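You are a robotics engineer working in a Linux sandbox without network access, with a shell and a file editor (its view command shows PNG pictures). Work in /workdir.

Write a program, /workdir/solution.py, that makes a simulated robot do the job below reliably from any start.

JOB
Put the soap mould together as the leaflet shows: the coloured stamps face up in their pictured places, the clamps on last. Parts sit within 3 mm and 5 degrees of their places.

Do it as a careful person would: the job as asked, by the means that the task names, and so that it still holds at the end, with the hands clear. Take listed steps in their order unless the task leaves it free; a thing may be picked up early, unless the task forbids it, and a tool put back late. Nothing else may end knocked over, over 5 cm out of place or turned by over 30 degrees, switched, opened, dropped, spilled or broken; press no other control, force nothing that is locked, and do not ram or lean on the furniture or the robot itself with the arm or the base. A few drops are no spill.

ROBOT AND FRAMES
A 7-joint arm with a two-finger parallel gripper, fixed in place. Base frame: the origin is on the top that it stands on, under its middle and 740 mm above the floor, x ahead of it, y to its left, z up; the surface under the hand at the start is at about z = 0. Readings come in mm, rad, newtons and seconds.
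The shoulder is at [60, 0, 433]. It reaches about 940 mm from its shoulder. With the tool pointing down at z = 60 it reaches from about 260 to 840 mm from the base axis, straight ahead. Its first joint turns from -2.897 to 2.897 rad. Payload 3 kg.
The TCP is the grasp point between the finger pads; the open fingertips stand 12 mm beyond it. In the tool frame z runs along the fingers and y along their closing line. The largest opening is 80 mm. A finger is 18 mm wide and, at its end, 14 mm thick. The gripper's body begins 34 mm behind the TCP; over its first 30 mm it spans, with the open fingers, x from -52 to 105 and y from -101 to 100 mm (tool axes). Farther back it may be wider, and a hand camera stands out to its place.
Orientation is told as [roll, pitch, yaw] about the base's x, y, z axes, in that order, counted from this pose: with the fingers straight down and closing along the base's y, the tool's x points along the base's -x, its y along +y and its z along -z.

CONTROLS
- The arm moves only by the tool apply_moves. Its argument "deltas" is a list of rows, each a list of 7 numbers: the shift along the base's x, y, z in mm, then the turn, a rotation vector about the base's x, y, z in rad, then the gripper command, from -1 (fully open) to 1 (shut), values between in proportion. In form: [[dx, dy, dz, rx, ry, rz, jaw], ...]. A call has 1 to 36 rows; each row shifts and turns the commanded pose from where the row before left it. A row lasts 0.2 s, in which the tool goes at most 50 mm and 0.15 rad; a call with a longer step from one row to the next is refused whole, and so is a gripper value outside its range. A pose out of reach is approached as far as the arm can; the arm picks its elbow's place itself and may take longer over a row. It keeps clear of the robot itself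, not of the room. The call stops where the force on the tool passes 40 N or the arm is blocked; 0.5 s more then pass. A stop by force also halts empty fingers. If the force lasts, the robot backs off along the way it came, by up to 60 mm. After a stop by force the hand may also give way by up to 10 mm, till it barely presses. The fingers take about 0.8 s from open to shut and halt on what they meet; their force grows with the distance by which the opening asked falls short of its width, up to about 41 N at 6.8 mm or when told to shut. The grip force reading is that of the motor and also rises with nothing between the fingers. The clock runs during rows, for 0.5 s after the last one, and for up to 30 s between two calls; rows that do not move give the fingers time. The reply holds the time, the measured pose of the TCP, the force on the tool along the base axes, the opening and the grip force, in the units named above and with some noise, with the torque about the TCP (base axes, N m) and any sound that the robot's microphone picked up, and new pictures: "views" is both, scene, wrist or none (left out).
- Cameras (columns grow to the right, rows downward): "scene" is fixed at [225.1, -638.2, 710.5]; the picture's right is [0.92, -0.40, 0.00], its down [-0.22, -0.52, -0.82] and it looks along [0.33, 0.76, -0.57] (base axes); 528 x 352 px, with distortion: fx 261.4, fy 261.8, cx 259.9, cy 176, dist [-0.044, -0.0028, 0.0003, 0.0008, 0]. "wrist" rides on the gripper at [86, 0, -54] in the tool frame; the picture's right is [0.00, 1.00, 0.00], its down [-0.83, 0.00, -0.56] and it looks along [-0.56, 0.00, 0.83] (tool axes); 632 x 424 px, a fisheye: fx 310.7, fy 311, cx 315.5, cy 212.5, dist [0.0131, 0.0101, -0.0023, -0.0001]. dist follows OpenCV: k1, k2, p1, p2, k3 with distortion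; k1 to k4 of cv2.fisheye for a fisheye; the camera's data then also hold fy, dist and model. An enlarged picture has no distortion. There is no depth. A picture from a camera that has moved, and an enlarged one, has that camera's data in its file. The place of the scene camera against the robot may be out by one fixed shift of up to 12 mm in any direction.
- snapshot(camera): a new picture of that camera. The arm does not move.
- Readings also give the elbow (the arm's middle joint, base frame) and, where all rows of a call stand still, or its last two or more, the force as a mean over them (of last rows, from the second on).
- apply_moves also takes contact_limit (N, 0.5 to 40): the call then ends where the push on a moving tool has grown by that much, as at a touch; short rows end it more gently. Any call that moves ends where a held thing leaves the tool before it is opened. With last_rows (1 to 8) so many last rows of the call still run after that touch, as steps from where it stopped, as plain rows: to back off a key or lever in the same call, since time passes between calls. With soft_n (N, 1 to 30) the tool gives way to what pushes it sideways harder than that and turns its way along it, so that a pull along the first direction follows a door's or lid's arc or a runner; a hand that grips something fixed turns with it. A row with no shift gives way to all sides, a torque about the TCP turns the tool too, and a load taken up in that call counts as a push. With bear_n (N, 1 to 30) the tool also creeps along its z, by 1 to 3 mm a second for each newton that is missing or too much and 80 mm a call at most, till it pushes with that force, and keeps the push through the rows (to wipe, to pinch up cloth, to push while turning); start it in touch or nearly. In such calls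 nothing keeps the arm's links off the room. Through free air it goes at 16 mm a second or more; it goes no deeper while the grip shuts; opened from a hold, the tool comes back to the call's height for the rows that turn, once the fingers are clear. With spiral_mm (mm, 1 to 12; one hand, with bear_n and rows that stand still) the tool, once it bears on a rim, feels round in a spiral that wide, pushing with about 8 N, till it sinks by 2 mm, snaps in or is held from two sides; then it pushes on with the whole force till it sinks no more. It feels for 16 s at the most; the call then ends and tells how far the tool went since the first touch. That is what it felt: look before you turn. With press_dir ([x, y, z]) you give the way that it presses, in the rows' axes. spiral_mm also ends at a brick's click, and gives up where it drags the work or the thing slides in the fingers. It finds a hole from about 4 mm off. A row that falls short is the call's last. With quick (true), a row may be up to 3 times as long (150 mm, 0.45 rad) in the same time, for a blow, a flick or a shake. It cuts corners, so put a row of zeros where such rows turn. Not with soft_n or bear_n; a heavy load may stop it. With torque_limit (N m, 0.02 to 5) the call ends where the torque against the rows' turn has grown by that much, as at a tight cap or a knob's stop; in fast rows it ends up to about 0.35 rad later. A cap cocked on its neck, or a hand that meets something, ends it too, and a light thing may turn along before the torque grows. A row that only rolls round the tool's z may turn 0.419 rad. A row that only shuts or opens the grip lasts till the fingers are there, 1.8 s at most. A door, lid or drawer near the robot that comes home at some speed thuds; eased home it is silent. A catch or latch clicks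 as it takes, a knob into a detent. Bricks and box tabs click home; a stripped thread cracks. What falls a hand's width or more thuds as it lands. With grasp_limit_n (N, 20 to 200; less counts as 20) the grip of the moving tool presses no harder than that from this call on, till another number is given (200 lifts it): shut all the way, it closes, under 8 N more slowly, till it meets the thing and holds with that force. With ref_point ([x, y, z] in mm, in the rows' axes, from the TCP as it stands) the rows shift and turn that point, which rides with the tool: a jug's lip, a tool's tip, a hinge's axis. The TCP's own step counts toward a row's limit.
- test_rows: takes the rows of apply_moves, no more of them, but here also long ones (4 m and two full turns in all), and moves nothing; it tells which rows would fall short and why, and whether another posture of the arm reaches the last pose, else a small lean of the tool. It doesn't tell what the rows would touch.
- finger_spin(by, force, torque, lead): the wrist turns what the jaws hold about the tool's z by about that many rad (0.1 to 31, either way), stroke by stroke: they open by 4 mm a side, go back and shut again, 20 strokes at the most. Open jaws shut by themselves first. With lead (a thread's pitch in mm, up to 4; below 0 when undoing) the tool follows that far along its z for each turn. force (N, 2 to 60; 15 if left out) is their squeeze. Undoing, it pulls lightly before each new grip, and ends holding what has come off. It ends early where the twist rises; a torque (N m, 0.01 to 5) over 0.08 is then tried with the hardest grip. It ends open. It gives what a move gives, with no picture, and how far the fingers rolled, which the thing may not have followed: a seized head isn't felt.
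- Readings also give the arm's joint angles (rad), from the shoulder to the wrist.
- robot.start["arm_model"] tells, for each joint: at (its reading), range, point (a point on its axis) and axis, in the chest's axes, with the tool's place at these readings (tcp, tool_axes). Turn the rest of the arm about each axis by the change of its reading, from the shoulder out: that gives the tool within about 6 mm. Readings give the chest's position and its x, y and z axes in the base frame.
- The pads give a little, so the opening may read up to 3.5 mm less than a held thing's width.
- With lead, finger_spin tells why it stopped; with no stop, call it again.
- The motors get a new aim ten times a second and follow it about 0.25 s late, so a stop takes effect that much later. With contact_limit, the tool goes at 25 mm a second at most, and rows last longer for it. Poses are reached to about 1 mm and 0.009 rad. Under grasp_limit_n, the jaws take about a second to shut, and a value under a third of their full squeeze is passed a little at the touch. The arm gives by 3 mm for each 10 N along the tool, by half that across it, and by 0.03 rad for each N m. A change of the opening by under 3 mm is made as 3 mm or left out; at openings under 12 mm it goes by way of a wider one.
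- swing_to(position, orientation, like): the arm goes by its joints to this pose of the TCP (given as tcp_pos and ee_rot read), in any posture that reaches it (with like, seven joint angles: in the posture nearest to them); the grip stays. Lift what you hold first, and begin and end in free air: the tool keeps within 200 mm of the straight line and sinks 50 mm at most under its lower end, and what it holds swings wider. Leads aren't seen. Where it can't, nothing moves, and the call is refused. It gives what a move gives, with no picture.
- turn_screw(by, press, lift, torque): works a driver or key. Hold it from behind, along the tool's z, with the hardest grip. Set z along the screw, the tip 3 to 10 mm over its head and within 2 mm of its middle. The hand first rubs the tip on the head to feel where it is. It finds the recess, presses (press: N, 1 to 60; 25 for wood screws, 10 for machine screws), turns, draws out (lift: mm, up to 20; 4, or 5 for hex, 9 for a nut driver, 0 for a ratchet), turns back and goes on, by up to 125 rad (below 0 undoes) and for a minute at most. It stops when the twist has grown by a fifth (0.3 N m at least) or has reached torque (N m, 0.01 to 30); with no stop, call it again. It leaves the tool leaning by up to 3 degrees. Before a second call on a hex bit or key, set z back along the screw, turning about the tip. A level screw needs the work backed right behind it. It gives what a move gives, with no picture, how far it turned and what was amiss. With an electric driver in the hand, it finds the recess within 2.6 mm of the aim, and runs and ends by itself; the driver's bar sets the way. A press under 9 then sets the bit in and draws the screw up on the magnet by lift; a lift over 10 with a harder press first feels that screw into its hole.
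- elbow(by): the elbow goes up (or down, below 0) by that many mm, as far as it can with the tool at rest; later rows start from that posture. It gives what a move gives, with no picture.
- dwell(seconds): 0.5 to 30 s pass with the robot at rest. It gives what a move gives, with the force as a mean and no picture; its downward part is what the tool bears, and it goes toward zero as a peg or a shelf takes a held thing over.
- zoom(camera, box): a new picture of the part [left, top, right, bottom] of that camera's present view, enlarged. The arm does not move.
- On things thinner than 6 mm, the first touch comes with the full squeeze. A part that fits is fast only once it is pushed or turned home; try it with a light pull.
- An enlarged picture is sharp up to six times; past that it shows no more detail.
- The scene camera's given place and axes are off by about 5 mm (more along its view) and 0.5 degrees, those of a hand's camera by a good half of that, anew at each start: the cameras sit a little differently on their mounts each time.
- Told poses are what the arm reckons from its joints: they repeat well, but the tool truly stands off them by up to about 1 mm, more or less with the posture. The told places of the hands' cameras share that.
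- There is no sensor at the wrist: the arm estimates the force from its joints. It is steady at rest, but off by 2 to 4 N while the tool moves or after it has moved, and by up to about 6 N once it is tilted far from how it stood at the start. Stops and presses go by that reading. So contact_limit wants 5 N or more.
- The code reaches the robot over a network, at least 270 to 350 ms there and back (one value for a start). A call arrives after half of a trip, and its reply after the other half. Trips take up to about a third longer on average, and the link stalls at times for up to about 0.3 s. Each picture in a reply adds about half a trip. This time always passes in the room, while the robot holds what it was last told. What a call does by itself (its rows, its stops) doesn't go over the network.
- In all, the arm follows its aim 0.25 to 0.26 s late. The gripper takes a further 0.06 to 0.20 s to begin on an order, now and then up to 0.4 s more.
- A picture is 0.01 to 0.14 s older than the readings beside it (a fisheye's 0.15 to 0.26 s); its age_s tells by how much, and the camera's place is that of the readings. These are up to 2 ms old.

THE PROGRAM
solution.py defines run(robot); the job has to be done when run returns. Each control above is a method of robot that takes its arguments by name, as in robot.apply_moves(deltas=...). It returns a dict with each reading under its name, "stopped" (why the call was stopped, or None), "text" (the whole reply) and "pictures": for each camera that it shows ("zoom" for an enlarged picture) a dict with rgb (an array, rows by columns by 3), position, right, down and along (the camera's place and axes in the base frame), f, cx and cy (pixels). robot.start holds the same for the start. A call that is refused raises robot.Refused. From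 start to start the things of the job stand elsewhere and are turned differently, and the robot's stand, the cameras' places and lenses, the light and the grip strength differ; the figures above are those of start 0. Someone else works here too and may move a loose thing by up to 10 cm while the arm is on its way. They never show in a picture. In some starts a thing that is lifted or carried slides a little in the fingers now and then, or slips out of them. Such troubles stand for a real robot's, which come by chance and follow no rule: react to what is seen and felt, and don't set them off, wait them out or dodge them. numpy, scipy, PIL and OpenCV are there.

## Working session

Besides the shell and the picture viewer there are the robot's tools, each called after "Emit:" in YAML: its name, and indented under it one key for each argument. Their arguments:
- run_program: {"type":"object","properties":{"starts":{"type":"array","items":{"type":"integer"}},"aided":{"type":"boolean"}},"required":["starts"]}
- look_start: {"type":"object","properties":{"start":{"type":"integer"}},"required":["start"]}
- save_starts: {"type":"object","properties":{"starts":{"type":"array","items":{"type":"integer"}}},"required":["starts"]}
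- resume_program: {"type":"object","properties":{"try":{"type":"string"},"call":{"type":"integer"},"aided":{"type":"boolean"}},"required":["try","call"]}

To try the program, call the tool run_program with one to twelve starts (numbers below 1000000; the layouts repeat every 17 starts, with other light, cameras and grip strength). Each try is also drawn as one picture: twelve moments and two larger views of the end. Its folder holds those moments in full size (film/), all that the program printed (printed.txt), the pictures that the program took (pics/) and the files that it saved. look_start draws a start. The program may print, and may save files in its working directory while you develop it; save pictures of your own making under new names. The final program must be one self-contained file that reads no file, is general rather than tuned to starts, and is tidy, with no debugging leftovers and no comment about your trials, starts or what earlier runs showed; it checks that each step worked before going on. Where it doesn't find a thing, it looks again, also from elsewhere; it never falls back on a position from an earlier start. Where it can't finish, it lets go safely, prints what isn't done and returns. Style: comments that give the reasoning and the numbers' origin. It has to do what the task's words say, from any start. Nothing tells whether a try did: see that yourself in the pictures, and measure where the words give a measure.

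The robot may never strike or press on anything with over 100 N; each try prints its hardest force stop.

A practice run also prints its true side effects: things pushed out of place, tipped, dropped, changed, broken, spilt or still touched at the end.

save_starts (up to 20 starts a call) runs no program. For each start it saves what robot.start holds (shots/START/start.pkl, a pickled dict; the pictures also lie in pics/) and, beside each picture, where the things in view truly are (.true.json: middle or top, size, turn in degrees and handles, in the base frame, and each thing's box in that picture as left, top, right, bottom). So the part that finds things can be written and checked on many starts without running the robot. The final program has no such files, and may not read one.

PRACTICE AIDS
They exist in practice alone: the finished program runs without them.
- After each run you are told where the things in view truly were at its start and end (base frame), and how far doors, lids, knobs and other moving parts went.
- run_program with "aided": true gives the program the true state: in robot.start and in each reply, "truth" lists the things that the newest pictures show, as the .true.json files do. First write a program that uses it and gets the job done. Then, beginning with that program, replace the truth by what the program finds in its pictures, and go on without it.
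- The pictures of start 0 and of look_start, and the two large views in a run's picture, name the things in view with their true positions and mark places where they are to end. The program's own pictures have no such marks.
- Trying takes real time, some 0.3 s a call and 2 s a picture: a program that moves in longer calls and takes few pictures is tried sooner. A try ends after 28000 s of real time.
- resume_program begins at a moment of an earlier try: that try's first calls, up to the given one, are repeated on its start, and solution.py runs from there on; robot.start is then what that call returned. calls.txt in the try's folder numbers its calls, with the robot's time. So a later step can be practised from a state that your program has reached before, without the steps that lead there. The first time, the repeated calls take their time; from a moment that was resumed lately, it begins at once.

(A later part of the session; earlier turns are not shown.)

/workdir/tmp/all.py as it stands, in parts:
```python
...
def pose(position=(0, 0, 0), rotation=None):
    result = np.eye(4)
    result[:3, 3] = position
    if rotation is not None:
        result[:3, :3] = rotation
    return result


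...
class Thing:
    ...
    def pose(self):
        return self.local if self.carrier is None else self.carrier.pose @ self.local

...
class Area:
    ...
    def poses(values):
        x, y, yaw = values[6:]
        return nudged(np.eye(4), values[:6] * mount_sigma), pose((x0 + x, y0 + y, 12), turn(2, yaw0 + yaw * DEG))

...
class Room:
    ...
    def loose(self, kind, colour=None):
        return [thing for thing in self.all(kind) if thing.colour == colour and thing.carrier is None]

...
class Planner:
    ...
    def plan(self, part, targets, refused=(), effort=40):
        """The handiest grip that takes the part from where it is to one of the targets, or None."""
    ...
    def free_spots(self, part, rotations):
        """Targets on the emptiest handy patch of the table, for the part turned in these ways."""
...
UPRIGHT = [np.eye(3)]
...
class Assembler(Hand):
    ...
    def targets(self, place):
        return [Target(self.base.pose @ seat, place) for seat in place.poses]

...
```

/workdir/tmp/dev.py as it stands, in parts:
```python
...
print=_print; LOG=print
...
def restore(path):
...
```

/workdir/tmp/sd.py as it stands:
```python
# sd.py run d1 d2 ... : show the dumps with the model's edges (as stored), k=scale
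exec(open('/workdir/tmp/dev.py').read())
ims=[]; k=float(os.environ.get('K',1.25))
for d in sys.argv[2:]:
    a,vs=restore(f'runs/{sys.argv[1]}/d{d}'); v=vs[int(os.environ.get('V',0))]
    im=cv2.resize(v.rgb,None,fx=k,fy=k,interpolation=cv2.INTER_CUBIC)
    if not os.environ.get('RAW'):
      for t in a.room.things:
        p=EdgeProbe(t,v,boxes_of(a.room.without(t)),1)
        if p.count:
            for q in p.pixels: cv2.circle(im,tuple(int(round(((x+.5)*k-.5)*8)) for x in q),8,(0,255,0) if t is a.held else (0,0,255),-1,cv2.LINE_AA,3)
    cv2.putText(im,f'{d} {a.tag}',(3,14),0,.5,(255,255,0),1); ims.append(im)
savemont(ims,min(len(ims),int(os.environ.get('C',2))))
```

View /workdir/tmp/a.png

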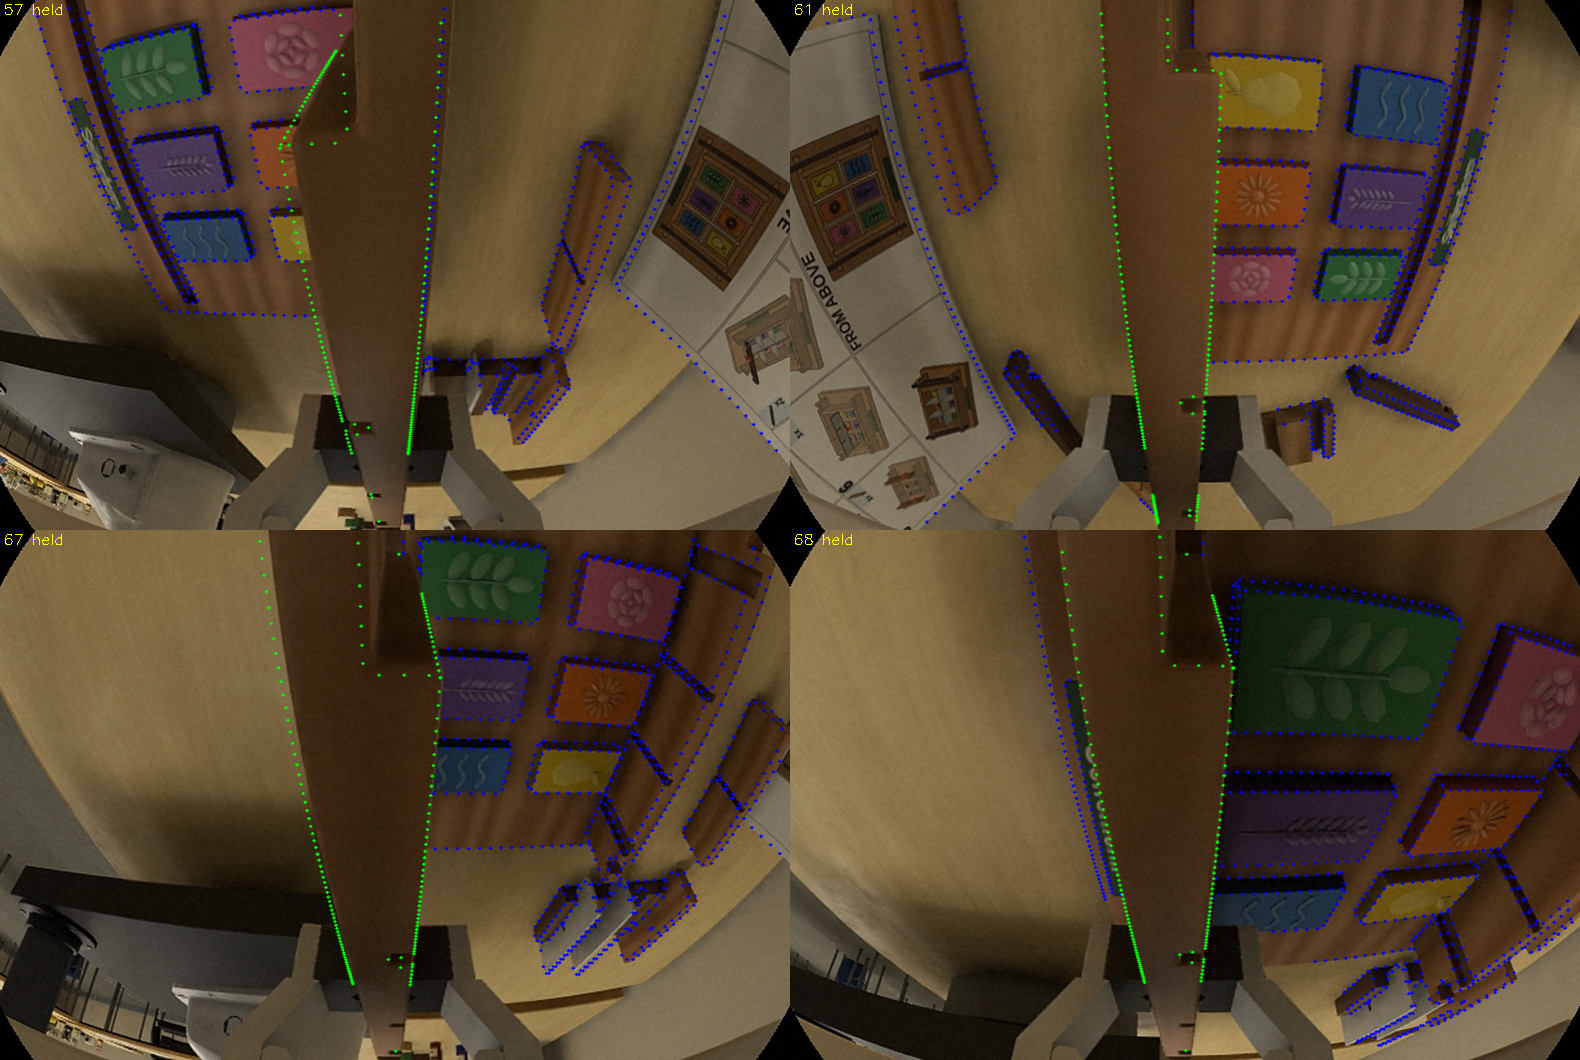

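```bash
cd /workdir
grep -n -B6 -A6 'slipped' runs/019_start60/log.txt | cut -c1-160; grep -n -E '^\[d|plan' runs/019_start60/log.txt | cut -c1-110 | sed -n 5,16p
cat > tmp/t1.py <<'E'
exec(open('/workdir/tmp/dev.py').read())
for f,col in (('019_start53/d18','yellow'),('019_start60/d9','orange'),('019_start51/d7','orange')):
    a,vs=restore('runs/'+f); print(f,a.tag,a.arm.joints,a.arm.pose[:3,3])
    part=a.room.loose('stamp',col)[0]; pl=[p for p in a.places if p.colour==col][0]
    for T in (a.targets(pl),a.planner.free_spots(part,UPRIGHT)):
        p=a.planner.plan(part,T)
        if p: print('  ',p.fetch.poses[-1][:3,3],p.fetch.poses[-1][:3,2],p.fetch.joints)
print(a.arm.model.range.T)
E
python tmp/t1.py
```

```text
69-  refused it found no way there; nothing moved
70-!! green stamp: no clear way
71-[d26]  inspect green stamp 0.87 [-0.1 -0.1 -0.7 -0.1  0.1  0.1]
72-  plan 6.4 table [22.1  0.  13.9] lean 20 bite 6
73-[d27]  near 0.77 [ 0.2  0.1 -0.4 -0.  -0.   0. ]
74-  width 35.0
75:!! green stamp: the green stamp slipped out
76-[d28]  scan: missing []
77-[d29]  inspect green stamp 0.87 [-0.   0.1  0.4  0.3 -0.2  0.1]
78-  plan 3.9 seat [ 1.   0.  12.9] lean 10 bite 6
79-  refused it found no way there; nothing moved
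80-  refused it found no way there; nothing moved
81-  refused it found no way there; nothing moved
8:[d4]  held 0.47 [ 3.   0.5  1.4 -0.3  4.  -0.3]
11:[d5]  held 0.86 [ 0.1  0.   0.3 -0.1  0.3 -0.2]
14:[d6]  held 0.88 [ 0.1 -0.1  0.1 -0.   0.8 -0. ]
16:[d7][m4]  confirm pink stamp 0.89 above -0.4 beside 0.5
18:[d8]  inspect orange stamp 0.86 [-0.7 -1.1  1.3 -0.  -0.7 -0.8]
19:  plan 5.3 table [ 0.  -2.1 13.9] lean 20 bite 6
25:[d9]  inspect orange stamp 0.86 [-0.   0.2  1.3 -0.2 -0.4  0. ]
26:  plan 5.3 table [ 0.  -2.1 13.9] lean 20 bite 6
32:[d10]  inspect orange stamp 0.86 [ 0.  -0.   1.2 -0.1 -0.3 -0. ]
33:  plan 6.9 seat [-2.1  0.  13.9] lean 20 bite 6
34:[d11]  near 0.82 [ 0.8  0.5  0.3 -0.   0.1 -0.1]
37:[d12]  held 0.77 [ 0.7  0.3  0.6  0.2  0.5 -0.2]
019_start53/d18 inspect [-0.22  0.09 -0.02  2.96  0.01  0.3  -0.01] [321.8 -66.7 143.8]
   [253.21 -49.   175.  ] [-0.34  0.01 -0.94] [ 0.93 -0.95 -1.62  3.   -1.26  1.21 -2.47]
   [253.21 -49.   175.  ] [-0.34  0.01 -0.94] [ 0.93 -0.95 -1.62  3.   -1.26  1.21  0.67]
019_start60/d9 inspect [ 0.05  0.1   0.    2.94 -0.01  0.3   0.01] [336.3  16.3 143.9]
   [265.26  12.74 175.  ] [-0.33 -0.08 -0.94] [ 1.25 -0.73 -1.57  3.   -1.12  1.    0.62]
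   [265.26  12.74 175.  ] [-0.33 -0.08 -0.94] [ 1.25 -0.73 -1.57  3.   -1.12  1.    0.62]
019_start51/d7 confirm [ 0.73  0.51  0.04  2.69  0.07 -0.04  0.69] [327.5 256.2  73. ]
   [264.47   8.18 175.  ] [-0.04  0.34 -0.94] [-1.57  0.82  1.47  2.87  2.04 -0.54 -0.74]
   [264.47   8.18 175.  ] [-0.04  0.34 -0.94] [-1.57  0.82  1.47  2.87  2.04 -0.54 -0.74]
[[-2.86 -1.73 -2.86  0.1  -2.86 -0.58 -3.65]
 [ 2.86  1.73  2.86  3.04  2.86  3.12  2.08]]
```

```bash
cd /workdir && sed -n 3,17p runs/019_start60/log.txt | cut -c1-130; grep -h -A1 -E 'held 0\.[0-6]' runs/019_start{53,60}/log.txt | cut -c1-100; python tmp/sd.py 019_start60 3 4 27 28
```

```text
pink stamp t=50
[d2]  inspect pink stamp 0.82 [-0.1 -0.3  0.4 -0.5  0.5 -0. ]
  plan 4.3 seat [-2.1  0.  13.9] lean 19 bite 6
[d3]  near 0.84 [-1.  -0.  -0.5 -0.2 -0.3 -0.3]
  width 35.0
[d4]  held 0.47 [ 3.   0.5  1.4 -0.3  4.  -0.3]
  held again 0.77 [-0.1  0.5 -0.1 -0.3 -0.  -0.2]
[m1]  base 0.74 [-0.2  0.5 -0.2  0.1  0.1 -0. ]
[d5]  held 0.86 [ 0.1  0.   0.3 -0.1  0.3 -0.2]
[m2]  hover [ 0.1  0.   0.3 -0.2  0.3 -0.2]
  sunk -0.9
[d6]  held 0.88 [ 0.1 -0.1  0.1 -0.   0.8 -0. ]
[m3]  peck (0, 0) above -0.2 beside 0.4 [-0.2 -0.1 -0.8  0.1  1.  -0.1] None [-2.6  0.1  4.9]
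[d7][m4]  confirm pink stamp 0.89 above -0.4 beside 0.5
orange stamp t=100
[d10]  held 0.63 [  1.1   0.   -0.5 -10.1  -0.   -0.1]
[d11]  inspect orange stamp 0.85 [-0.6 -1.1 -0.4  0.5  0.2 -0.6]
--
[d13]  held 0.62 [ 0.4 -0.2  0.1 -0.3 -0.2  0. ]
  held again 0.65 [ 0.8 -0.2  0.2 -0.1  0.8  0.1]
--
[d4]  held 0.47 [ 3.   0.5  1.4 -0.3  4.  -0.3]
  held again 0.77 [-0.1  0.5 -0.1 -0.3 -0.  -0.2]
--
[d18]  held 0.69 [ 0.4  1.2  1.3 -8.3  0.   0.5]
[d19]  inspect yellow stamp 0.87 [-0.   1.3 -0.1 -1.   0.3 -0.9]
```

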